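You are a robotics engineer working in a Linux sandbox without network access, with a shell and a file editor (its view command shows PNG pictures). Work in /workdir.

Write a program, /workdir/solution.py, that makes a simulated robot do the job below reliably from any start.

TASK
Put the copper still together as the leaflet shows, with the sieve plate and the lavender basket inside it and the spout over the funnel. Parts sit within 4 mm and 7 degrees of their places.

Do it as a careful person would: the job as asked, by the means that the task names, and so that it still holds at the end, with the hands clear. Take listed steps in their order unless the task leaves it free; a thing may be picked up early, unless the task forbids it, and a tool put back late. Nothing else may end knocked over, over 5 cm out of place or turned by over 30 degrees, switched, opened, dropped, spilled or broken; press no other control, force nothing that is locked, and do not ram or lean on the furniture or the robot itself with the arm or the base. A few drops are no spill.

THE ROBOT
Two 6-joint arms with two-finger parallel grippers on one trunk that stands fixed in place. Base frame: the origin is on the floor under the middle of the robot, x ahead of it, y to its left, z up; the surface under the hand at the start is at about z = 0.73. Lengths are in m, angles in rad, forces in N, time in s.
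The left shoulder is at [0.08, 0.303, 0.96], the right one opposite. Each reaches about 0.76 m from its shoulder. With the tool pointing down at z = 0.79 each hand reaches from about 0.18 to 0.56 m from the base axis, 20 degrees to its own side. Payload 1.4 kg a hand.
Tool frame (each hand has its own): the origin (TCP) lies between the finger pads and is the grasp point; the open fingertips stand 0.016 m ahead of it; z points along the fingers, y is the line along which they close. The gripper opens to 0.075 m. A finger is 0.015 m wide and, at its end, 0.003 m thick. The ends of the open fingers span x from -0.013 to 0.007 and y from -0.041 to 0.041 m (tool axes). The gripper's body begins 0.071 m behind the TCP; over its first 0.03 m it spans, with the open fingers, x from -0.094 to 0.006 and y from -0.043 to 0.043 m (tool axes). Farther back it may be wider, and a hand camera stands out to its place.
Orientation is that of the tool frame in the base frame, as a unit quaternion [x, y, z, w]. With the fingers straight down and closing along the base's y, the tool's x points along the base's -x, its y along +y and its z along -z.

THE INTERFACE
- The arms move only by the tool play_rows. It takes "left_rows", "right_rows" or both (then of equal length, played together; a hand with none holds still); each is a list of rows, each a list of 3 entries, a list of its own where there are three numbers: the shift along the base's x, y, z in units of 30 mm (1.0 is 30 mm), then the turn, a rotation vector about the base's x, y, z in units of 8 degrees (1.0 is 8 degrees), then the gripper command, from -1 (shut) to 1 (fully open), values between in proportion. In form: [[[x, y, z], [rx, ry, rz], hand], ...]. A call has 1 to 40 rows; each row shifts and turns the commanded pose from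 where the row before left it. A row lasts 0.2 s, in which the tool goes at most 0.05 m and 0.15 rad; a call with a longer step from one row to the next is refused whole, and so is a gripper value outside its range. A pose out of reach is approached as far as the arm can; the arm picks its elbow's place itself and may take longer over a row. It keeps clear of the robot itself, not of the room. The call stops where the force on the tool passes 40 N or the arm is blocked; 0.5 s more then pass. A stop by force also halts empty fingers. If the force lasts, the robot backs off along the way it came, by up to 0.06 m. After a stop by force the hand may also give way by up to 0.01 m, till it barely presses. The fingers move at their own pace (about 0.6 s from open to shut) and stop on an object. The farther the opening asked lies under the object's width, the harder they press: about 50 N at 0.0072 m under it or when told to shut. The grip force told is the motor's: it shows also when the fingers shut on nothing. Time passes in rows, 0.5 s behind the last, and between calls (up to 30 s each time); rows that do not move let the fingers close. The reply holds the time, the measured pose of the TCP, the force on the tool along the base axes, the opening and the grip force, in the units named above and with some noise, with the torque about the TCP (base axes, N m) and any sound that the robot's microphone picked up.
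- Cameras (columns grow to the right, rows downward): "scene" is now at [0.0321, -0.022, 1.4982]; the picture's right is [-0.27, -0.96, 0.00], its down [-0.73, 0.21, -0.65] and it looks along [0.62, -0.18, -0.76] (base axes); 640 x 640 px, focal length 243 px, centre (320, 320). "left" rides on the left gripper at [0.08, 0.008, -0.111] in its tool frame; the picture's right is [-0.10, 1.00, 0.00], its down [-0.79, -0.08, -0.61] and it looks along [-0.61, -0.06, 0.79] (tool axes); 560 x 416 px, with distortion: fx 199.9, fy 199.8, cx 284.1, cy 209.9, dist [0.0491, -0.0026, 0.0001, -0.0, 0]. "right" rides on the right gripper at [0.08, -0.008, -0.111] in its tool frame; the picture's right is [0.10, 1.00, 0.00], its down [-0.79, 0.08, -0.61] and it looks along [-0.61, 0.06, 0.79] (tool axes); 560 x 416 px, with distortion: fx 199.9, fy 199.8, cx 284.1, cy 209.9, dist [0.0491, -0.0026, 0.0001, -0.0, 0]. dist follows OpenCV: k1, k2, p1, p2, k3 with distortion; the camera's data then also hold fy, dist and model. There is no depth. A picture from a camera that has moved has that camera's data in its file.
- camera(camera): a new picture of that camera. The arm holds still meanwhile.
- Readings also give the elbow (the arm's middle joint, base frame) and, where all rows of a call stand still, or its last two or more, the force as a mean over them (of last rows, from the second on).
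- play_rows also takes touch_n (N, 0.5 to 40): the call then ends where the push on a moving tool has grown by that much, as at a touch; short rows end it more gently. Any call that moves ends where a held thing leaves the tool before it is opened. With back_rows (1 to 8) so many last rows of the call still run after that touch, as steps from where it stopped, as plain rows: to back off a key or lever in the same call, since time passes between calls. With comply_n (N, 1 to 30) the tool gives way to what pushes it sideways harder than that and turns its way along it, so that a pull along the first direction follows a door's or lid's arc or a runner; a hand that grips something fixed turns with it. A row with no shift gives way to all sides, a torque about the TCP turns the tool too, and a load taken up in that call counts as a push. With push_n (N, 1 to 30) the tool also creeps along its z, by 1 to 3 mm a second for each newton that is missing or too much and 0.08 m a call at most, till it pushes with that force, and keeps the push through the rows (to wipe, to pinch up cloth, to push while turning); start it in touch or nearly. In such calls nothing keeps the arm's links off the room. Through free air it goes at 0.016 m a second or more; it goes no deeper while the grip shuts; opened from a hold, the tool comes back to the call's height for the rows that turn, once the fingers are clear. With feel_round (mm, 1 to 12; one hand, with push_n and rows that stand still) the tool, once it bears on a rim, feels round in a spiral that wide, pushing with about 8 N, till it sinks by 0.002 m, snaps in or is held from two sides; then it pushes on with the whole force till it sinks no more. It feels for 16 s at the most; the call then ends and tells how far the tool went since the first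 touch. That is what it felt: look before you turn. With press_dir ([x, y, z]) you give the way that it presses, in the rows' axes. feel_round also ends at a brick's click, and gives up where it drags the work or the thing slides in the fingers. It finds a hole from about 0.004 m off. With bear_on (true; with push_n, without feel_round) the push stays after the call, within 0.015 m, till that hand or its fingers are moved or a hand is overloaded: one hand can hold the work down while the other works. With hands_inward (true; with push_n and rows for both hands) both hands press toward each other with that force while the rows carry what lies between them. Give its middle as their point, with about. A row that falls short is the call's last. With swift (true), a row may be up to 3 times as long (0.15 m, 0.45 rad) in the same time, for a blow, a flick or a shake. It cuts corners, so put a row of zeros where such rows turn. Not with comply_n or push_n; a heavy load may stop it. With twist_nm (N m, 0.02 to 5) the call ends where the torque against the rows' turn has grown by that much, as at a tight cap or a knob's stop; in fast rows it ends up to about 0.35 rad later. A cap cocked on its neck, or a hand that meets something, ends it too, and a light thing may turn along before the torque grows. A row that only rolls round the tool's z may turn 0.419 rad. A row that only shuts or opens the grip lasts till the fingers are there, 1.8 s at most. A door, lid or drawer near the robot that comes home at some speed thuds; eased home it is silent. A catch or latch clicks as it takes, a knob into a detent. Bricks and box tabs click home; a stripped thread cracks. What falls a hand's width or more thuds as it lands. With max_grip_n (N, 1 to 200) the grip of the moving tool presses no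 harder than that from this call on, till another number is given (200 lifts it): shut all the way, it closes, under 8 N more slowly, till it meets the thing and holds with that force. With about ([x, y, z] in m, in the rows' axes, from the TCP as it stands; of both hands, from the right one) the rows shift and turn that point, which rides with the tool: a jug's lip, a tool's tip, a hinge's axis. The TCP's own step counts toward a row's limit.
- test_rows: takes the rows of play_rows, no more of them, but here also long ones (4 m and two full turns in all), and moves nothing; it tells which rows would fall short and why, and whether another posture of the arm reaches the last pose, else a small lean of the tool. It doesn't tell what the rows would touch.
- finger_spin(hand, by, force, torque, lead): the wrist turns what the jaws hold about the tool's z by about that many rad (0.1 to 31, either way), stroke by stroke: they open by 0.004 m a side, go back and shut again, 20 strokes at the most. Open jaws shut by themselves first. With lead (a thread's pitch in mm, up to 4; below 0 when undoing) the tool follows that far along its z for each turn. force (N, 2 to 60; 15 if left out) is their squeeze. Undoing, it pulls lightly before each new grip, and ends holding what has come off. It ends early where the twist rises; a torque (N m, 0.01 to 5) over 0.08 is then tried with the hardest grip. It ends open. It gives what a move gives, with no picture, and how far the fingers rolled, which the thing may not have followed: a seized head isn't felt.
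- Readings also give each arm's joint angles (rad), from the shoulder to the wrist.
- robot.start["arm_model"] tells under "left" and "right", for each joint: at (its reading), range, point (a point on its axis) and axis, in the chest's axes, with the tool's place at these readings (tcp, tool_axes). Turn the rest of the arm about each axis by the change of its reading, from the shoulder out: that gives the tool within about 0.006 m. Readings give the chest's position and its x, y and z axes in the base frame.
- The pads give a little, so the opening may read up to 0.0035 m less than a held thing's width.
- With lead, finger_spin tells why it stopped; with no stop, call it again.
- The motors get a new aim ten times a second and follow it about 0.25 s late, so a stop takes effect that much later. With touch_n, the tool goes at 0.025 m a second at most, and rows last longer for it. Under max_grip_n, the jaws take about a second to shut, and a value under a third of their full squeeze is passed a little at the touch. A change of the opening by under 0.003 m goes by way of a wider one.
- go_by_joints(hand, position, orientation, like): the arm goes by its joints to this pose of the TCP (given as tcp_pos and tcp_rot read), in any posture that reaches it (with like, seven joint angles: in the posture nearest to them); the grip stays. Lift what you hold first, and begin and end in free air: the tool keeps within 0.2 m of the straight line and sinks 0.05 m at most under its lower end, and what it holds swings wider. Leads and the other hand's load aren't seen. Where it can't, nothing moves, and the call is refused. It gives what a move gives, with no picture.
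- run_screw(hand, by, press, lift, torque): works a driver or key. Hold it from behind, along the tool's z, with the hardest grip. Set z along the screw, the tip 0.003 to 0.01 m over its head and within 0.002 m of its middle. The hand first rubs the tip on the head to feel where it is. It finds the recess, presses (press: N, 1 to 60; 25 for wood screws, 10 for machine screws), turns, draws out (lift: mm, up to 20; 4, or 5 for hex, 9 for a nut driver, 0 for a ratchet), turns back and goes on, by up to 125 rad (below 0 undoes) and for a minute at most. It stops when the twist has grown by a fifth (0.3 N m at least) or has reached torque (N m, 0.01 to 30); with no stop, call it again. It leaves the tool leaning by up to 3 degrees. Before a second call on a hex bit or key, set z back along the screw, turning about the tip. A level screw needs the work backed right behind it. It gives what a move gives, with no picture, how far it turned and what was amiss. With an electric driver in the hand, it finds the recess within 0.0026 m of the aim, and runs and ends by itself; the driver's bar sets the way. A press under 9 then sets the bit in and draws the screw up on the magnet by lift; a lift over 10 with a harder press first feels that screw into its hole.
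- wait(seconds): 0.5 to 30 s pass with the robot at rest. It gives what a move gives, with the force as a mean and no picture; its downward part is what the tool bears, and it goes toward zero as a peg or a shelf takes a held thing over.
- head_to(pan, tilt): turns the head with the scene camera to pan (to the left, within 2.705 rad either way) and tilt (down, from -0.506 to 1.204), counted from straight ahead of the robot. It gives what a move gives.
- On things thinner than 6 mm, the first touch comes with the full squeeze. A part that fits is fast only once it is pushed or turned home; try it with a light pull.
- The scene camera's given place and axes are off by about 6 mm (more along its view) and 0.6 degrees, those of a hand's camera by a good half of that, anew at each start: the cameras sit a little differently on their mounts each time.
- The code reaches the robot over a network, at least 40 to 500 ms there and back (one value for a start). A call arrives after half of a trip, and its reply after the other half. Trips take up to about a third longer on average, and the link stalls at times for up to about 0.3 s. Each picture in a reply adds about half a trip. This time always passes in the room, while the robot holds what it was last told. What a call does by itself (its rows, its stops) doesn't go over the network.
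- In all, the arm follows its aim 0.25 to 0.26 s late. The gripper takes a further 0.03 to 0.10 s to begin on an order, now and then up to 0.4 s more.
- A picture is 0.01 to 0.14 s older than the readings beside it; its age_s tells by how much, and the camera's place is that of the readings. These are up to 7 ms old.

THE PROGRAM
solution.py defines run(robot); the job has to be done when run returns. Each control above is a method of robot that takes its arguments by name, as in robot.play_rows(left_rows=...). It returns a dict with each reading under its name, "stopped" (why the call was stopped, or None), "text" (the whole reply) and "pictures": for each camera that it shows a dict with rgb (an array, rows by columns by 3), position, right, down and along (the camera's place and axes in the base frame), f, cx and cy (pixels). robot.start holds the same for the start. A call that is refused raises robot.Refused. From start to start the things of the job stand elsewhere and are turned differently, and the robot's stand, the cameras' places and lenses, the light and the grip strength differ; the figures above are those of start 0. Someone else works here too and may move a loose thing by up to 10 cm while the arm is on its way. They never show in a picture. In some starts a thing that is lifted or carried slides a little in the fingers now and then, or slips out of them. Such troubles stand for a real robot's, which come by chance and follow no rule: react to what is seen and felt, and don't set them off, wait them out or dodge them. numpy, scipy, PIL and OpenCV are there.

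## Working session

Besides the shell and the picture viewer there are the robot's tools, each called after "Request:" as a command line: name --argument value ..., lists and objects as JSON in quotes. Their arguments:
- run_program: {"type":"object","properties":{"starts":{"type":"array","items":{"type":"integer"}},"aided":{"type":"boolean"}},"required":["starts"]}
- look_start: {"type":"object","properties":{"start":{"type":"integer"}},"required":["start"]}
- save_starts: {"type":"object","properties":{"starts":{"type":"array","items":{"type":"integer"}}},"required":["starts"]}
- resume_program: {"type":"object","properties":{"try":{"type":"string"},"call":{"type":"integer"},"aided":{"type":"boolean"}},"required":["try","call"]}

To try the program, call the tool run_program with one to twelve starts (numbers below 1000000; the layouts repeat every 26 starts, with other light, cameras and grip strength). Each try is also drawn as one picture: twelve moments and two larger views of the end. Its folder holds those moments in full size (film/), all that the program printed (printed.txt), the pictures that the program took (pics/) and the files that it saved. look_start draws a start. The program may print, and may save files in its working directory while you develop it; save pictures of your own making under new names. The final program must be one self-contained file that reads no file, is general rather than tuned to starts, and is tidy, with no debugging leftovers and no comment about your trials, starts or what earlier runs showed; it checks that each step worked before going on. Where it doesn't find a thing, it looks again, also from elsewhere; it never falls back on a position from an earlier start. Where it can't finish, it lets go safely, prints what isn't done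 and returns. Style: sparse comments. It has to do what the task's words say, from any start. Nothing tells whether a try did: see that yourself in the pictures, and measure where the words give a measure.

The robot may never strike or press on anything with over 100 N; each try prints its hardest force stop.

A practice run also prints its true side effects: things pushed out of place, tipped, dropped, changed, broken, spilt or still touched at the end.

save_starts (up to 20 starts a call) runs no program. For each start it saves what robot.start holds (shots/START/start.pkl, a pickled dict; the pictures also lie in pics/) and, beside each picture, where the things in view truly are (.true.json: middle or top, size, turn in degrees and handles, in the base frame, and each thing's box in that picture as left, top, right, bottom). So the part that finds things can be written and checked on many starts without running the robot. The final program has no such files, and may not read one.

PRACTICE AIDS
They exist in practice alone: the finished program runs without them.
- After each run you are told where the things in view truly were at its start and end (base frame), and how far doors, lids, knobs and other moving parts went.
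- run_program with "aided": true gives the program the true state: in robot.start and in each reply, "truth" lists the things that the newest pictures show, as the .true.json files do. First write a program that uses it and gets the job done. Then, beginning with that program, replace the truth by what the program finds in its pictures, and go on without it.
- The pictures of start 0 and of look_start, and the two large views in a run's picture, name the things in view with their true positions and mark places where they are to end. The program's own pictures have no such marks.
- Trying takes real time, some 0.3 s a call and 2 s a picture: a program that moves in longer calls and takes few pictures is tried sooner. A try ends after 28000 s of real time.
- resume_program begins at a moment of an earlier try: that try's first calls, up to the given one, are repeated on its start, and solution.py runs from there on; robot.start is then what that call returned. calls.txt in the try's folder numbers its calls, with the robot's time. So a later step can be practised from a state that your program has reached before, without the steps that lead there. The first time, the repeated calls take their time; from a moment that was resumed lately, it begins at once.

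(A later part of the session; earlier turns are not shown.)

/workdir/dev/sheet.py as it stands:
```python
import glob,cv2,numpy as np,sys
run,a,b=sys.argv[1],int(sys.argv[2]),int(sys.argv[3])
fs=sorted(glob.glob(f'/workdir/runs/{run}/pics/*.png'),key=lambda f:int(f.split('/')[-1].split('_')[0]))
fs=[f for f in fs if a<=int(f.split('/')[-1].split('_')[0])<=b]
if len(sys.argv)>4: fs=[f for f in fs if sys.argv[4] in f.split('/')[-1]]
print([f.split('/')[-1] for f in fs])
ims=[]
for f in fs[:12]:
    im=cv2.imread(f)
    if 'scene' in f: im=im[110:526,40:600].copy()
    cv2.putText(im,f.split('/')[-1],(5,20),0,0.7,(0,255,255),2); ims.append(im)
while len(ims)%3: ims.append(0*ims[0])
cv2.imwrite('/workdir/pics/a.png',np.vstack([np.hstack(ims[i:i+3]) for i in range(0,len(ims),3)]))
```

View /workdir/pics/a.png

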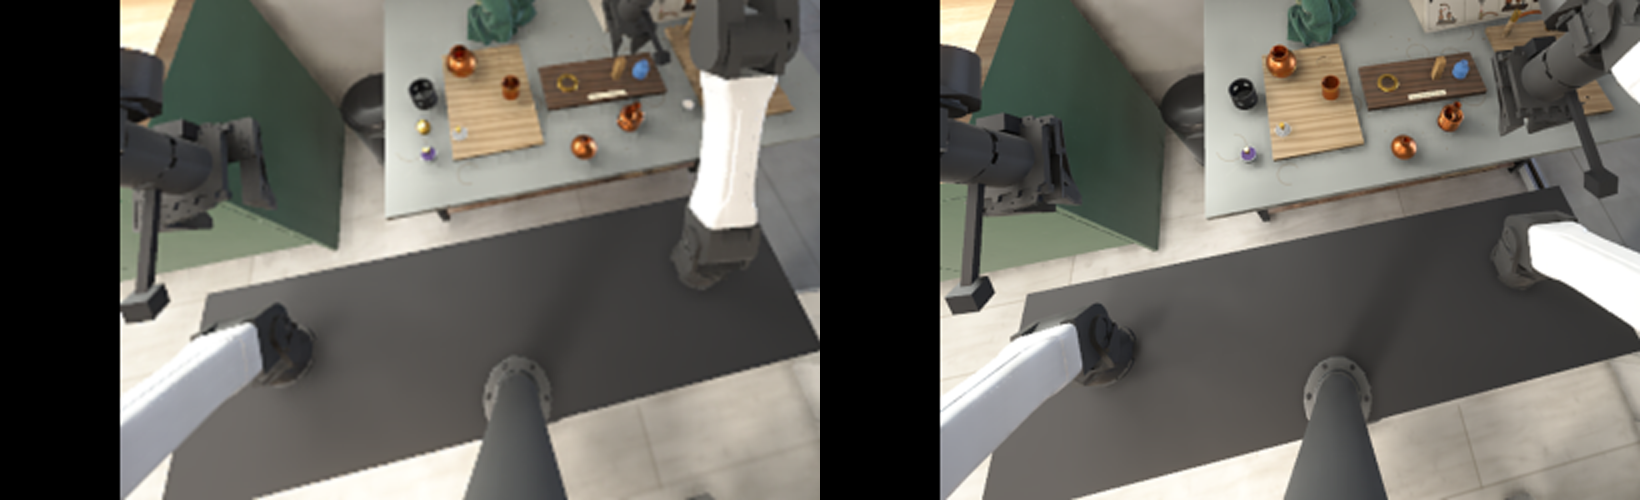

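```bash
cd /workdir/runs/028_start53; python /workdir/dev/sheet.py 028_start53 176 215; sed -n 100,128p calls.txt | tr '\n' ';'
```

```text
['176_left.png', '178_scene.png', '180_left.png', '183_left.png', '185_left.png', '187_left.png', '190_left.png', '192_left.png', '194_left.png', '196_left.png', '199_left.png', '201_left.png', '204_right.png', '207_right.png', '209_right.png', '211_right.png', '213_right.png', '215_right.png']
100 187.7 s camera;101 189.2 s play_rows;102 191.1 s play_rows;103 193.8 s play_rows;104 194.0 s camera;105 199.3 s play_rows;106 199.4 s camera;107 207.6 s play_rows;108 211.9 s play_rows;109 212.1 s camera;110 215.6 s play_rows;111 215.8 s camera;112 217.8 s play_rows;113 219.2 s play_rows;114 220.7 s play_rows;115 222.2 s play_rows;116 222.3 s camera;117 224.1 s play_rows;118 225.5 s play_rows;119 228.2 s play_rows;120 230.2 s play_rows;121 230.3 s camera;122 233.5 s play_rows;123 234.8 s play_rows;124 238.4 s play_rows;125 238.6 s camera;126 244.8 s play_rows;127 245.0 s camera;128 249.7 s play_rows;
```

View /workdir/pics/a.png

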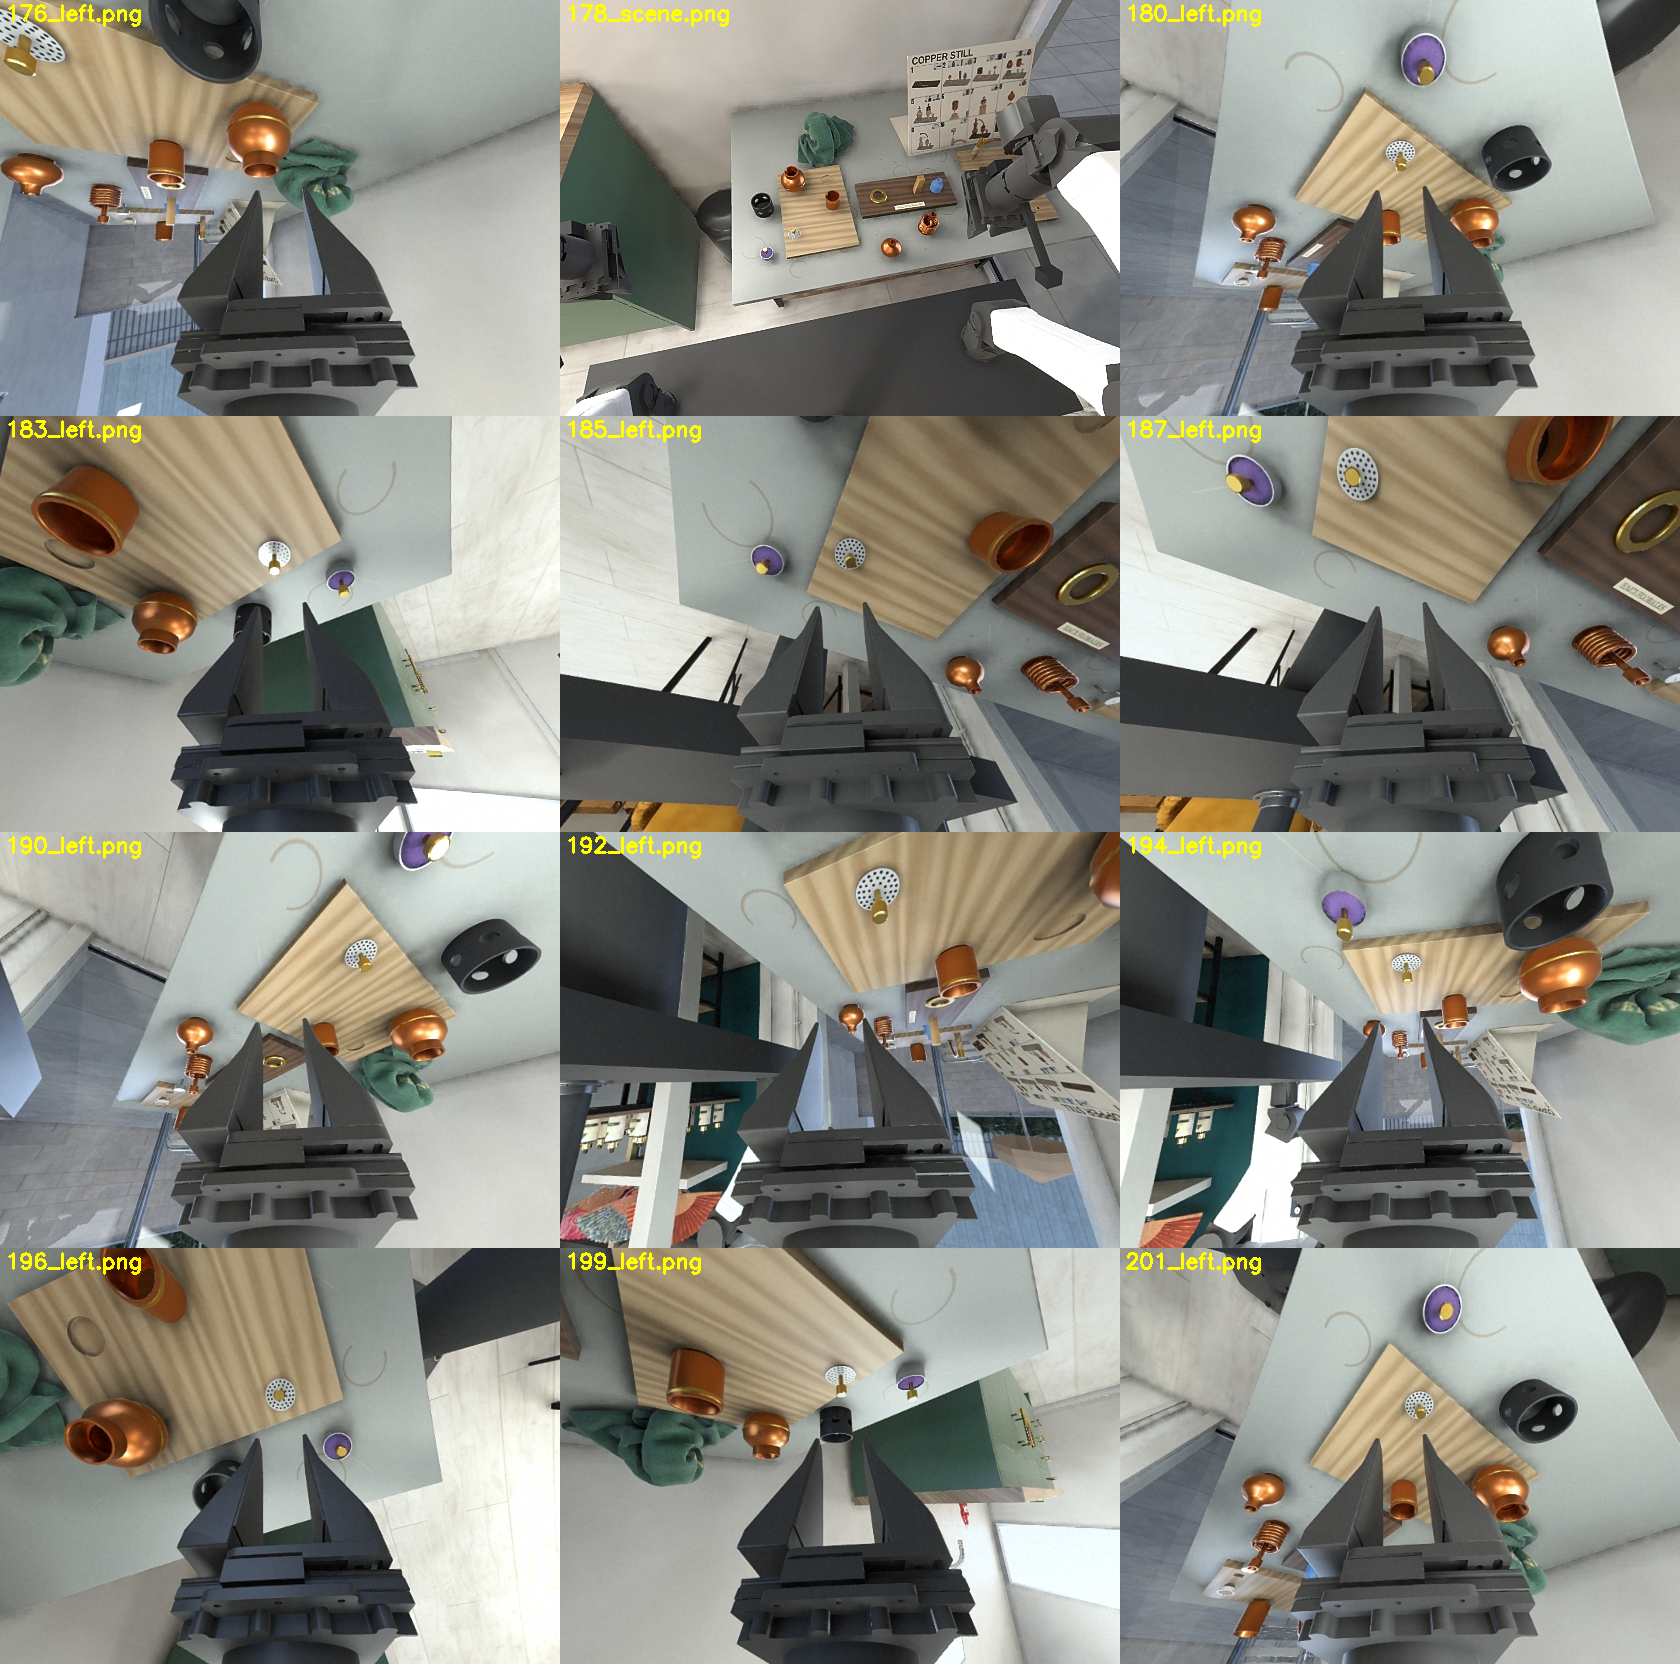

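```bash
cd /workdir/src; wc -l *; sed -n 1,330p j_task.py
```

```text
   345 a_geom.py
    79 b_arm.py
   116 c_shapes.py
   173 d_view.py
   266 e_belief.py
    78 f_rig.py
   149 g_find.py
   445 h_world.py
   333 i_plan.py
   603 j_task.py
  2587 total


# ---------------------------------------------------------------- the job

SQUEEZE = {'flask': 16, 'funnel': 16, 'basket': 16, 'thermometer': 16, 'pillar': 40}
TIPS = {'stove': -4, 'bucket': -4, 'swan': 0}  # degrees by which a part leans as it is drawn in; sockets lean back
HIGH = TABLE + 0.095  # above every loose part, wherever it may have got to
DANGLE = 0.03  # how much lower than believed a part may hang once it has shifted in the fingers
PATIENCE = 14


class Setback(Exception):
    """A step did not work out; the state of things must be looked at anew."""


def slide_spread(tool, down, turn, astray=0.3):
    """How a held thing may have moved between the pads, as a twist in the tool's frame."""
    cov = variances(np.array([astray, 0.2, astray]) * MM, np.array([0.5, turn, 0.5]) * DEG)
    gravity = tool[2, :3] * (1, 0, 1)
    cov[:3, :3] += np.outer(gravity, gravity) * (down * MM) ** 2
    return cov


class Builder:
    def __init__(self, robot):
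        self.world = World()
        self.belief = self.world.belief
        self.rig = Rig(robot, self.belief)
        self.parked, self.doubted, self.tries, self.checked = set(), set(), collections.Counter(), False
        self.origin, self.spare, self.gripped, self.clearness, self.unsure = None, ROOMY, 0.0, 0.0, False
        self.trace = []  #dev

    # Moving

    def held(self, hand):
        return next((name for name, holder in self.belief.holder.items() if holder == hand), None)

    def load(self, hand):
        name = self.held(hand)
        if not name:
            return NOTHING
        cloud = apply(self.belief.pose[name], thinned(SHAPES[name].cloud, 7 * MM))
        return np.vstack([cloud, cloud - DANGLE * self.belief.tool(hand)[2, :3]]) if self.unsure else cloud

    def span(self, hand):
        return self.rig.width(hand) if self.held(hand) else self.rig.opening[hand]

    def guard(self, hand, stopped):
        name = self.held(hand)
        if name and self.rig.width(hand) < 3 * MM:
            self.belief.drop(name)
            raise Setback(f'the {name} slipped out of the fingers')
        if stopped:
            raise Setback(f'the {hand} arm was stopped: {stopped}')

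    def travel(self, hand, q, floor=TABLE):
        self.park(other(hand))
        belief, arm = self.belief, self.world.arm(hand)
        route = arm.route(self.world.terrain(floor=floor), belief.joints(hand), q, self.span(hand), self.load(hand))
        if route is None and floor > TABLE:
            self.travel(hand, q)
        elif route is None:
            raise Setback(f'no clear way for the {hand} arm')
        else:
            self.parked.discard(hand)
            self.guard(hand, self.rig.follow(hand, [belief.reading_for(hand, q) for q in route]))

    def park(self, hand):
        if hand not in self.parked:
            self.travel(hand, PARK[hand], HIGH)
            self.parked.add(hand)

    def glide(self, hand, T):
        """A short straight move of the real tool to a pose."""
        start, q = self.rig.pose(hand), self.belief.reading_for(hand, self.world.arm(hand).joints(T)[0])
        twist = difference(forward(hand, q), start)
        shares = np.linspace(0, 1, int(max(norm(twist[:3]) / 0.012, norm(twist[3:]) / 0.06) + 2.8))[1:]
        self.guard(hand, self.rig.play(hand, [nudged(start, twist * s * (2 - s)) for s in shares]))

    def hover(self, hand, T):
        return self.world.arm(hand).hover(self.world.terrain(), T, self.span(hand), self.load(hand))

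    def joints_over(self, hand, T):
        return self.world.arm(hand).joints(self.hover(hand, T))[0]

    def rise(self, hand):
        self.glide(hand, self.hover(hand, self.belief.tool(hand)))

    def height(self, hand, T, point):
        return (apply(self.belief.tool(hand), point) - apply(T, point))[2]

    def steer(self, hand, T, point, sink, gain=0.6):
        """One step down that takes out a share of the error by which a point of the tool misses its place at T."""
        now = self.belief.tool(hand) @ frame(point)
        twist = difference(T @ frame(point), now) * gain * (1, 1, 0, 0.4, 0.4, 0.4) - sink * np.eye(6)[2]
        self.glide(hand, nudged(now, twist) @ frame(-point))

    def approach(self, hand, T, point, low, high):
        """Sinks steadily to a height over T. With the joints' friction, a hand that turns back jumps sideways."""
        for _ in range(14):
            height = self.height(hand, T, point)
            if low < height < high:
                break
            step = 0.7 * (height - max(low, high - 3 * MM))
            self.steer(hand, T, point, np.clip(step, 1.5 * MM, max(4 * MM, step / 2)) if step > 0 else step - MM)

    def press(self, hand, T, point, mouth, push=0.0):
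        """Sinks in short steps until the load bears on something. Returns its height over T and the force."""
        free, stalls, gap = self.rig.push(hand) - push, 0, self.height(hand, T, point)
        for _ in range(30):
            push, down = self.rig.push(hand) - free, gap < 2 * MM
            if gap < -6 * MM or push > (1.3 if down else 2.5) or stalls > (1 if down else 2):
                break
            sink = 8 * MM if 0.012 < gap < mouth - 5 * MM and push < 1 and not stalls else 3.5 * MM
            self.steer(hand, T, point, sink, 0.6 if gap > mouth - 2 * MM else 0.15)
            gap, before = self.height(hand, T, point), gap
            stalls = stalls + 1 if before - gap < 1.2 * MM else 0
            self.trace.append('%.1f/%.1f' % (gap * 1e3, self.rig.push(hand) - free))  #dev
            if before - gap > 2.5 * MM and self.rig.push(hand) - free < 0.8:
                free += 0.4 * (self.rig.push(hand) - free)
        return gap, self.rig.push(hand) - free

    def draw_in(self, hand, T, point, way, push):
        """Draws a load lightly along the rim that bears it till it drops in, and straightens it. Returns the force."""
        free, start = self.rig.push(hand) - push, self.belief.tool(hand) @ frame(point)
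        rim = self.height(hand, T, point)
        for step in range(1, 9):
            if self.height(hand, T, point) < max(rim - 2.2 * MM, 2.5 * MM):
                break
            sink = np.clip(1.5 - (self.rig.push(hand) - free), -2, 2) * MM
            self.steer(hand, shifted(start, 1.2 * MM * step * way) @ frame(-point), point, sink, 0.8)
            self.trace.append('>%.1f/%.1f' % (self.height(hand, T, point) * 1e3, self.rig.push(hand) - free))  #dev
        self.glide(hand, frame(apply(self.belief.tool(hand), point) - MM * Z, T[:3, :3]) @ frame(-point))
        self.trace.append('|%.1f/%.1f' % (self.height(hand, T, point) * 1e3, self.rig.push(hand) - free))  #dev
        return self.rig.push(hand) - free

    # Looking

    def look(self, camera):
        view, world = self.rig.photo(camera), self.world
        world.observe(view)
        for name, (support, edges) in view.seen.items():
            if name in ('base', *world.resting_parts()) and edges > 30 and support < 0.26 and not world.covered(name):
                self.doubted.add(name)
        return view

    def overview(self):
        """Finds the table and the large things on it with the head's camera. Returns its last picture."""
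        world, known = self.world, self.belief.pose
        for pan, tilt in ((-0.2, 1.0), (0.1, 0.9), (-0.5, 0.9), (-0.2, 0.95)):
            self.rig.turn_head(pan, tilt)
            view = self.rig.photo('scene')
            view.fixed = view.blockers = world.robot_layout(view)
            clues = [Clues(view)]
            if world.find_fixtures(clues):
                break
        if 'table' not in known:
            raise Setback('the table was not found')
        world.find_boards(clues)
        world.find_cloth(clues)
        return view

    def sweep(self, hand):
        """Pictures from well above this hand's side of the table."""
        front, left = self.belief.pose['table'][:2, 3] + (-0.35, 0.53)
        columns = {'left': (left - 0.14, max(left - 0.4, 0)), 'right': (min(left - 0.66, -0.1), max(left - 0.92, -0.6))}
        views = []
        for y, order in zip(columns[hand], (1, -1)):
            for ahead, lean in ((0.1, 0), (0.17, 20), (0.27, 30))[::order]:
                x = max(front + ahead, 0.25 + ahead / 4)
                azimuth = np.arctan2(y - root(hand)[1], x - root(hand)[0]) / 2
                q, margin = inverse(hand, frame((x, y, TABLE + 0.19), pointing(azimuth, lean * DEG)))
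                if margin > 0.03 and not self.rig.follow(hand, [q], 0.04):
                    views.append(self.rig.photo(hand))
        self.rig.follow(hand, [PARK[hand]], 0.04)
        return views

    def survey(self):
        world = self.world
        for hand in HANDS:
            self.rig.follow(hand, [PARK[hand]])
            self.parked.add(hand)
        views = [self.overview(), *self.sweep('left'), *self.sweep('right'), self.rig.photo('scene')]
        world.review(views)
        world.review(views)
        clues = [Clues(view) for view in views]
        world.find_fixtures(clues)
        world.refit_leaflet(clues)
        world.find_boards(clues)
        world.review(views)
        world.find_cloth(clues)
        world.find_parts(list(PARTS), clues)
        world.review(views)
        for name in world.resting_parts():
            world.settle(name)

    def vantage(self, hand, point, near, earlier):
        """Joint angles for a clear picture of a point from well above the loose parts, unlike the earlier ones."""
        arm, terrain = self.world.arm(hand), self.world.terrain(floor=HIGH)
        azimuth, lean, back = np.mgrid[0:360:15, -20:61:20, 70:200:30].reshape(3, -1)
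        tools = frame(point, pointing(azimuth * DEG, lean * DEG)) @ frame(np.outer(back * MM, -Z))
        q, margin = arm.joints(tools)
        eyes = (tools @ MOUNT[hand])[:, :3, 3]
        sight, cost = unit(eyes - point), norm((q - near) * EFFORT, axis=1) + back / 100
        for before in (unit(view.pose[:3, 3] - point) for view in earlier):
            cost += 3 * np.maximum(sight @ before, 0) ** 4 + 2 * (unit(sight[:, :2]) @ unit(before[:2])) ** 4
        good = np.flatnonzero(margin > 0.1)
        good = good[arm.room(terrain, q[good], self.span(hand), self.load(hand)) > 0.012]
        others = [(SHAPES[name], inv(T)) for name, T in self.world.resting_parts().items()
                  if norm(apply(T, SHAPES[name].centre) - point) > 0.02]
        for k in good[np.argsort(cost[good])[:40]]:
            spots = point + 0.015 * sight[k] + 0.012 * spins(4)[:, 0]
            hidden = [shape.hides(apply(T, eyes[k]), apply(T, spots)).mean() for shape, T in others]
            cost[k] += 5 * max(hidden, default=0)
        return q[good[cost[good].argmin()]] if len(good) else None

    def view_of(self, point, earlier, hand=None, near=None):
        """One more picture of a point, by the given hand or the nearer one."""
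        first = hand or next(iter(HANDS.keys() - self.parked), 'left' if point[1] > 0 else 'right')
        for hand in (first, other(first)):
            q = self.vantage(hand, point, self.belief.joints(hand) if near is None else near, earlier)
            if q is not None:
                self.travel(hand, q, HIGH)
                return self.look(hand)
        return self.view_from_head()

    def view_from_head(self):
        for hand in HANDS:
            self.park(hand)
        return self.look('scene')

    def inspect(self, name, views=(), needed=2, hand=None, near=None):
        """Confirms from different sides where a resting thing is, or else counts it as lost."""
        world, belief, views = self.world, self.belief, list(views)
        expected = belief.pose[name]
        point = apply(expected, SHAPES[name].centre * (1, 1, 1.4))
        while len(views) < 3:
            views.append(self.view_of(point, views, hand, near))
            self.note('inspect', name, views[-1])  #dev
            support, edges = np.array([view.seen.get(name, (0, 0)) for view in views]).T
            bar = (0.5 if len(views) < 3 else SURE) - faintness(name, expected)
            if len(views) >= needed and edges.max() > 22 and support @ edges > bar * edges.sum():
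                break
            near = None
        else:
            world.misses.append((name, expected))
            belief.drop(name)
            self.note('LOST', name)  #dev
        self.doubted.discard(name)
        if name in world.resting_parts():
            world.settle(name, 1.1 if name in world.seated else min(0.6 + 0.1 * self.tries[name], 1.1))
            self.note('fault %.2f' % world.fault(name) if world.ready_for(name) else 'fault -', name)  #dev

    def find(self, names, views, least):
        """Returns the things that these pictures do not show."""
        clues = [Clues(view) for view in views]
        if 'base' in names and self.world.find_fixtures(clues, ['base']):
            self.world.follow_base()
        self.world.find_parts([name for name in names if name in PARTS], clues, least)
        self.note('found %s' % {n: np.round(self.world.log.get(n, 0), 2).tolist() for n in names if n in self.belief.pose}, names[0])  #dev
        return [name for name in names if name not in self.belief.pose]

    def search(self, names):
        """Looks for lost things: where they were last, then all over the table, each time from other places."""
        world, belief = self.world, self.belief
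        rng, views = np.random.default_rng(max(self.tries[name] for name in names)), []
        for name in [name for name in names if name in belief.last_seen][:2]:
            centre, around = apply(belief.last_seen[name], SHAPES[name].centre), []
            points = [np.r_[centre[:2] + rng.normal(size=2) * 0.01, TABLE + 0.03]] * 3
            if name in PARTS and world.ready_for(name) and norm((world.seat(name)[:3, 3] - centre)[:2]) < 0.03:
                points = [apply(world.seat(name), SHAPES[name].centre)] * 2 + points[:2]
            for point in points:
                around.append(self.view_of(point, around))
                self.note('search', name, around[-1])  #dev
            views += around
        names = self.find(names, views, 0.45) if views else names
        if not names:
            return
        for ahead, aside in itertools.product((-0.2, 0), (0.36, 0.12, -0.12, -0.36)):
            x, y = belief.pose['table'][:2, 3] + (ahead, aside * (1 if ahead else -1)) + rng.normal(size=2) * 0.03
            point = np.array([np.clip(x, 0.28, 0.62), y, TABLE + 0.04])
            views.append(self.view_of(point, views[-1:], 'left' if y > 0 else 'right'))
        names = self.find(names, views + [self.view_from_head()], 0)
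        if names:
            raise Setback('not found: ' + ', '.join(names))

    # Handling

    def slide(self, name, *spread):
        A = lever(-self.belief.pose[name][:3, 3])
        self.belief.loosen(name, A @ slide_spread(self.belief.tool(self.belief.holder[name]), *spread) @ A.T)

    def refit_load(self, name, view, support):
        """Searches for the held part between the pads. Tells whether it was found to have slid."""
        belief, shape, options = self.belief, SHAPES[name], []
        tool, before = belief.tool(view.name), belief.world(name)
        view.blockers = [entry for entry in view.blockers if entry[0] != name]
        slides = itertools.product((0, 4, 8, 13, 19), (0, -7, 7, -15, 15, -25, 25, -38, 38))
        for down, turn in [*slides, (-6, 0), (-13, 0), (-20, 0)]:
            T = tool @ frame(-down * MM * unit(tool[2, :3] * (1, 0, 1)), turns(1, turn * DEG)) @ belief.pose[name]
            A = lever(tool[:3, 3] - apply(T, shape.centre)) @ both(tool)
            T, better, _ = fit(shape, T, A @ slide_spread(tool, 3, 5, 0.7) @ A.T, [view])
            options.append((better - 0.15 * norm(difference(T, before)), T))
        merit, T = max(options, key=lambda option: option[0])
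        self.note('slide? %.2f -> %.2f %s' % (support, merit, np.round(difference(T, before) * ([1e3] * 3 + [1 / DEG] * 3), 1)), name)  #dev
        if merit < max(support + 0.04, 0.4):
            return False
        belief.pose[name] = inv(tool) @ T
        self.slide(name, 2, 3, 1)
        return True

    def too_faint(self, name, support, edges):
        """Whether a close look fails to confirm a part. The bar sinks each time that this has held up the work."""
        bar = 0.36 - faintness(name, self.belief.world(name)) - 0.03 * self.tries[name, 'faint']
        return edges > 35 and support < bar

    def look_at_load(self, name, *spread):
        hand = self.belief.holder[name]
        self.slide(name, *spread)
        view = self.look(hand)
        support, edges = view.seen.get(name, (0, 0))
        if edges > 30 and support < max(self.clearness - 0.1, 0.5) and self.refit_load(name, view, support):
            support, edges = self.look(hand).seen.get(name, (0, 0))
        self.clearness = support
        regripped = abs(self.rig.width(hand) - self.gripped) > 3 * MM
        self.unsure = self.too_faint(name, support, edges) or regripped and support < 0.55

    def pick(self, name, grasp, plan):
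        belief, rig, hand = self.belief, self.rig, plan.hand
        self.travel(hand, self.joints_over(hand, belief.pose[name] @ grasp))
```

```bash
cd /workdir/src; sed -n 331,720p j_task.py
```

```text
        for height in (6 * MM, 0):
            self.clearness, edges = self.look(hand).seen.get(name, (0, 0))
            if edges > 30 and self.clearness < 0.44:
                belief.loosen(name, resting(3, 3, 1))
                self.clearness, edges = self.look(hand).seen.get(name, (0, 0))
            self.note('hover' if height else 'at grasp', name, self.last_view, difference(belief.tool(hand), belief.pose[name] @ grasp))  #dev
            if self.too_faint(name, self.clearness, edges):
                self.tries[name, 'faint'] += 1
                self.doubted.add(name)
                raise Setback(f'the {name} is not where it was')
            if height:
                self.glide(hand, shifted(belief.pose[name] @ grasp, 0.016 * Z))
            self.approach(hand, belief.pose[name] @ grasp, 0 * Z, -0.8 * MM, height + 2 * MM)
        self.doubted.discard(name)
        rig.set_opening(hand, 0, still=6, max_grip_n=SQUEEZE.get(name, 28))
        self.origin, self.gripped, self.unsure = belief.pose[name], rig.width(hand), False
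        self.note('shut %.1f of %.1f' % (rig.width(hand) * 1e3, plan.width * 1e3), name, None, difference(belief.tool(hand), belief.pose[name] @ grasp))  #dev
        if abs(self.gripped - plan.width + MM) > 3.5 * MM:
            rig.set_opening(hand, min(plan.width + plan.spare, OPEN), still=4)
            self.doubted.add(name)
            raise Setback(f'the {name} was not properly in the fingers')
        belief.hand_over(name, hand)
        self.world.seated.discard(name)
        self.slide(name, 0.3, 1, 0.4)
        for point in plan.axis:
            belief.centre_in_grip(name, point)
        if PARTS[name].ways == 4:
            belief.centre_in_grip(name, plan.axis[0] + 0.03 * np.rint(cross(Z, grasp[:3, 1])))
        self.rise(hand)
        self.look_at_load(name, 1.2, 1.2)
        self.note('lifted', name, self.last_view)  #dev

    def best_release(self, name, targets):
        """The one of these poses, or of their likes by symmetry, at which the held part is best let go of."""
        belief, hand = self.belief, self.belief.holder[name]
        arm, terrain = self.world.arm(hand), self.world.terrain()
        poses = (np.array(targets)[:, None] @ frame(R=spins(PARTS[name].ways or 48))).reshape(-1, 4, 4)
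        tools = poses @ inv(belief.pose[name])
        rise = terrain.lift(apply(poses[0], SHAPES[name].cloud), 3) + 0.02
        q, margin = arm.joints(shifted(tools[None], np.array([1.5 * MM * Z, rise * Z])[:, None]))
        q, margin = q[0], margin.min(0)
        cost = strain(q, margin.clip(0)) + 2 * tools[:, 2, 2] + 6 * tools[:, 2, 1] ** 2
        good = np.flatnonzero((margin > 0.02) & (tools[:, 2, 2] < 0.2))
        good = good[np.argsort(cost[good])[:400]]
        opening = min(self.span(hand) + LET_GO * self.spare, OPEN)
        cost = cost[good] + tightness(arm.room(terrain, q[good], opening) + 1.5 * MM)
        return poses[good[cost.argmin()]] if np.isfinite(cost).any() else None

    def put(self, name, target, final):
        """Lowers the held part into its seat, its holder or on to a free spot, and lets go once it is down."""
        world, belief, hand = self.world, self.belief, self.belief.holder[name]
        in_holder = name == 'swan' and tilt_of(target) < 0.2 and not self.unsure
        parent = PARTS[name].parent if final else 'cooler board' if in_holder else None
        planned, mouth = target @ inv(belief.pose[name]), world.terrain().lift(apply(target, SHAPES[name].cloud), 2)
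        foot = 0.028 * Z * (name == 'swan') if parent else SHAPES[name].centre
        on_parent = inv(belief.pose[parent]) @ target if parent else None

        def place():
            pose = world.goal(name) if final else belief.pose[parent] @ on_parent if parent else target
            return spun(name, pose, planned @ belief.pose[name])

        def aim(way=0 * Z):
            """The tool's pose with the part down, or tipped and set back to be drawn in; and the part's foot."""
            point = apply(belief.pose[name], foot)
            twist = np.r_[-3 * MM * way, TIPS.get(name, 4) * DEG * cross(Z, way)]
            return nudged(place() @ inv(belief.pose[name]) @ frame(point), twist) @ frame(-point), point

        def check(*spread):
            self.look_at_load(name, *spread)
            self.note({1.2: 'over', 0.2: 'near'}[spread[0]], name, self.last_view, difference(belief.tool(hand) @ frame(aim()[1]), aim()[0] @ frame(aim()[1])))  #dev
            if final and self.doubted & set(bearers(name)):
                raise Setback(f'the seat of the {name} has moved')
            if parent and self.unsure:
                raise Setback(f'the {name} has shifted in the fingers')

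        self.travel(hand, self.joints_over(hand, aim()[0]))
        check(1.2, 0.8)
        if norm(difference(aim()[0], planned) * (1, 1, 1, 0.06, 0.06, 0.06)) > 0.012:
            raise Setback(f'the {name} has slid in the fingers')
        mouth += DANGLE * self.unsure
        square = PARTS[name].ways == 4
        sight = unit((aim()[0][:3, :3] @ (aim()[1] - MOUNT[hand][:3, 3])) * (1, 1, 0))
        ways = turns(2, np.array([45, 225, 135, 315, 45] if square else [0, 180, 45, 225, 135]) * DEG) @ sight
        for way in [*ways, 0 * Z] if parent and square else [0 * Z, *ways]:
            self.glide(hand, shifted(aim(way)[0], (mouth + 0.02) * Z))
            self.approach(hand, *aim(way), mouth + 0.014, mouth + 0.03)
            for height in (0.011, 4 * MM) if parent else (5 * MM,):
                check(0.2, 0.3, 0.1)
                self.approach(hand, *aim(way), -1, mouth + height)
            self.note('aligned', name, None, difference(belief.tool(hand) @ frame(aim()[1]), aim(way)[0] @ frame(aim()[1])))  #dev
            self.trace = []  #dev
            gap, push = self.press(hand, *aim(way), mouth)
            if way.any():
                gap, push = self.press(hand, *aim(), mouth, self.draw_in(hand, *aim(), way, push))
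            self.note('pressed gap %.1f of %.1f %s' % (gap * 1e3, mouth * 1e3, ' '.join(self.trace)), name)  #dev
            if not parent or self.is_down(name, bearers(name) if final else [parent], place, gap, mouth, way.any()):
                eased = shifted(self.rig.pose(hand), np.clip(push - 0.3, 0, 4) * MM * Z)
                self.guard(hand, self.rig.play(hand, [eased]))
                self.let_go(name, place(), parent)
                return True
        self.rise(hand)
        return False

    def is_down(self, name, supports, place, gap, mouth, dragged):
        """Learns from the height at which the held part came to bear, and tells whether it is down in its place."""
        belief, deep = self.belief, -4.5 * MM < gap < 3.3 * MM
        for bearer in supports:
            belief.loosen(bearer, resting(0.6, 1, 0.2, 0.6) if bearer in PARTS else resting(0.5, 0.3))
        self.slide(name, 0.8, 1.5 if dragged else 0.8, 0.3 if gap < 3 * MM else 1)
        if gap > 3 * MM and abs(gap - mouth) < 4.5 * MM:
            belief.expect(name, shifted(belief.world(name), (mouth - gap) * Z), resting(99, 99, 1, 99), supports[0])
        if deep:
            belief.expect(name, place(), resting(1.5, 99, 1, 99), supports[0])
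        if gap < 5 * MM:
            self.look_at_load(name, 0, 0, 0)
            self.note('down', name, self.last_view, difference(belief.world(name), place()))  #dev
        off = difference(belief.world(name), place())
        return deep and abs(off[2]) < 3.3 * MM and norm(off[:2]) < 5 * MM and norm(off[3:]) < 10 * DEG

    def release_width(self, hand):
        """Shares the room between the inside and the outside of the fingers, which would wedge in a neck."""
        terrain, tool, width = self.world.terrain(), self.belief.tool(hand), self.rig.width(hand)

        def room(opening):
            fingers = np.vstack([shape.cloud + Y * side * opening / 2 for side, shape in FINGERS.items()])
            return min(terrain.room(apply(tool, fingers)).min() + 1.5 * MM, (opening - width - MM) / 2)

        return max(np.minimum(width + np.array([6.5, 8, 10, 13, 17, 22]) * MM, OPEN), key=room)

    def let_go(self, name, place, parent):
        belief, hand = self.belief, self.belief.holder[name]
        opening = self.release_width(hand)
        belief.hand_over(name, None)
        if not parent:
            belief.put(name, toppled(name, belief.pose[name]), resting(3, 3, 3, 1))
        belief.loosen(name, loose(2, 5))
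        if parent:
            belief.expect(name, place, resting(1, 99, 0.5, 5) if name in WOBBLY else resting(1.5, 99, 0.7, 2.5), parent)
        self.rig.set_opening(hand, opening, still=5)
        self.rise(hand)
        view = self.rig.photo(hand)
        if name in WOBBLY:
            self.world.find_lean(name, view)
        self.world.observe(view)
        self.note('left', name, view)  #dev
        self.inspect(name, [view], 3 if name in WOBBLY else 2, hand)

    def put_aside(self, name, planned=()):
        world, origin = self.world, self.origin
        terrain, present = world.terrain(), self.belief.world(name)[:3, :3]
        from_holder = name in SLOTS and tilt_of(origin) < 0.2
        back = [origin] * int(origin[2, 3] < TABLE + 0.04 and not from_holder and not world.collides(name, origin))
        as_it_is = [standing(name, R @ present, spot) for spot in world.free_spots(name, terrain) for R in spins(12)]
        stopovers = ([way[0] for way in batch] for batch in world.stopovers(name, origin, terrain))
        for targets in [as_it_is] if self.unsure else itertools.chain([planned, back], stopovers, [as_it_is]):
            target = self.best_release(name, targets) if targets else None
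            if target is not None and self.put(name, target, False):
                return
        raise Setback(f'nowhere to put the {name}')

    def take(self, name, plan):
        """Takes a part as planned, if it is still where the plan has it."""
        belief, before = self.belief, self.belief.pose[name]
        grasp, upright, was_in_place = inv(before) @ plan.grasp, tilt_of(before) < 3 * DEG, self.world.in_place(name)
        self.note('plan %s c%.1f%s lean %.0f %.0f %s' % (plan.hand, plan.cost, 'T' * (plan.spare < ROOMY), 180 - tilt_of(plan.grasp) / DEG, 180 - tilt_of(plan.target @ grasp) / DEG, plan.final or 'relay t%.0f' % (tilt_of(plan.target) / DEG)), name)  #dev
        self.spare, self.rig.opening[plan.hand] = plan.spare, min(plan.width + plan.spare, OPEN)
        belief.loosen(name, resting(1.5, 3) if upright else loose(2, 4))
        self.inspect(name, needed=1 if upright else 2, hand=plan.hand, near=self.joints_over(plan.hand, plan.grasp))
        if name in belief.pose and (was_in_place or not self.world.in_place(name)):
            belief.pose[name] = spun(name, belief.pose[name], before)
            if norm(difference(belief.pose[name] @ grasp, plan.grasp) * (1, 1, 1, 0.05, 0.05, 0.05)) < 0.008:
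                self.pick(name, grasp, plan)

    def carry(self, name, shunned=None):
        """Brings a part to its seat or a step nearer to it, or else away from a point that it is to shun."""
        world, belief, wanted, planned = self.world, self.belief, shunned is None, []
        self.tries[name] += 1
        if name not in belief.holder:
            plan = world.plan(name, wanted, shunned, 2 * max(self.tries[name] - 3, 0))
            crowder = world.crowder(name) if plan is None and wanted and self.tries[name] > 1 else None
            if plan:
                self.take(name, plan)
                planned = [] if plan.final else [plan.target]
            elif crowder:
                self.carry(crowder, belief.pose[name][:3, 3])
            else:
                self.doubted.add(name)
                raise Setback(f'no way to take the {name}')
        if name in belief.holder:
            target = self.best_release(name, [world.goal(name)]) if wanted and not planned and not self.unsure else None
            if target is None or not self.put(name, target, True):
                self.tries[name, 'faint'] += self.unsure
                self.put_aside(name, planned)

    def back_off(self):
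        for hand in HANDS.keys() - self.parked:
            arm = self.world.arm(hand)
            if not self.held(hand) and self.rig.opening[hand] == 0:
                self.rig.set_opening(hand, 0.03)
            if arm.room(self.world.terrain(), self.belief.joints(hand), self.span(hand), self.load(hand)) < 0.01:
                with contextlib.suppress(Setback):
                    self.rise(hand)

    # The whole job

    def left_to_do(self):
        return [name for name in PARTS if not self.world.in_place(name)]

    def look_over(self):
        views = []
        for name in ('boiler', 'bucket', 'swan'):
            views.append(self.view_of(apply(self.belief.pose[name], SHAPES[name].centre), views[-1:]))
            self.note('final', name, views[-1])  #dev
        self.doubted.update(WOBBLY)
        self.checked = True

    def advance(self):
        """Does the next thing that is due."""
        world, belief = self.world, self.belief
        self.doubted &= belief.pose.keys() - belief.holder.keys()
        lost = [name for name in ('base', *PARTS) if name not in belief.pose]
        if self.doubted and 'base' not in lost:
            name = min(self.doubted, key=['base', *PARTS].index)
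            self.tries[name, 'doubts'] += 1
            belief.loosen(name, resting(2, 1) if name == 'base' else loose(1.5, 3))
            self.inspect(name)
        elif lost:
            self.tries.update(lost)
            self.search(lost)
        elif not self.left_to_do():
            self.look_over()
        else:
            due, self.checked = self.left_to_do()[0], False
            blocker = world.blocker(due)
            name = next(iter(belief.holder), blocker or due)
            self.carry(name, None if name == due and not blocker else belief.world(due)[:3, 3])

    def attempt(self, step, *arguments):
        try:
            step(*arguments)
        except Setback as setback:
            print('Setback:', setback)
            self.note('SETBACK %s' % setback, 'base')  #dev
            self.tries['setbacks'] += 0.3
            self.back_off()

    def clear_hands(self):
        """Puts down what is still held, if all else fails straight below the hand, and parks the arms."""
        for hand in HANDS:
            for _ in range(3):
                if self.held(hand):
                    self.attempt(self.put_aside, self.held(hand))
            if self.held(hand):
                self.rig.play(hand, shifted(self.rig.pose(hand), np.outer(np.arange(1, 36), -0.01 * Z)), touch_n=5)
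                self.belief.hand_over(self.held(hand), None)
                self.rig.set_opening(hand, min(self.rig.width(hand) + ROOMY, OPEN), still=5)
                self.back_off()
        for hand in [*HANDS] * 2:
            self.attempt(self.park, hand)

    def build(self):
        self.attempt(self.survey)
        while 'table' in self.belief.pose and max(self.tries.values(), default=0) < PATIENCE:
            if self.checked and not self.doubted and not self.left_to_do():
                break
            self.attempt(self.advance)
        self.clear_hands()
        print('Not done, these are not in place: ' + ', '.join(self.left_to_do()) if self.left_to_do()
              else 'The still is assembled.')


def run(robot):
    Builder(robot).build()
```

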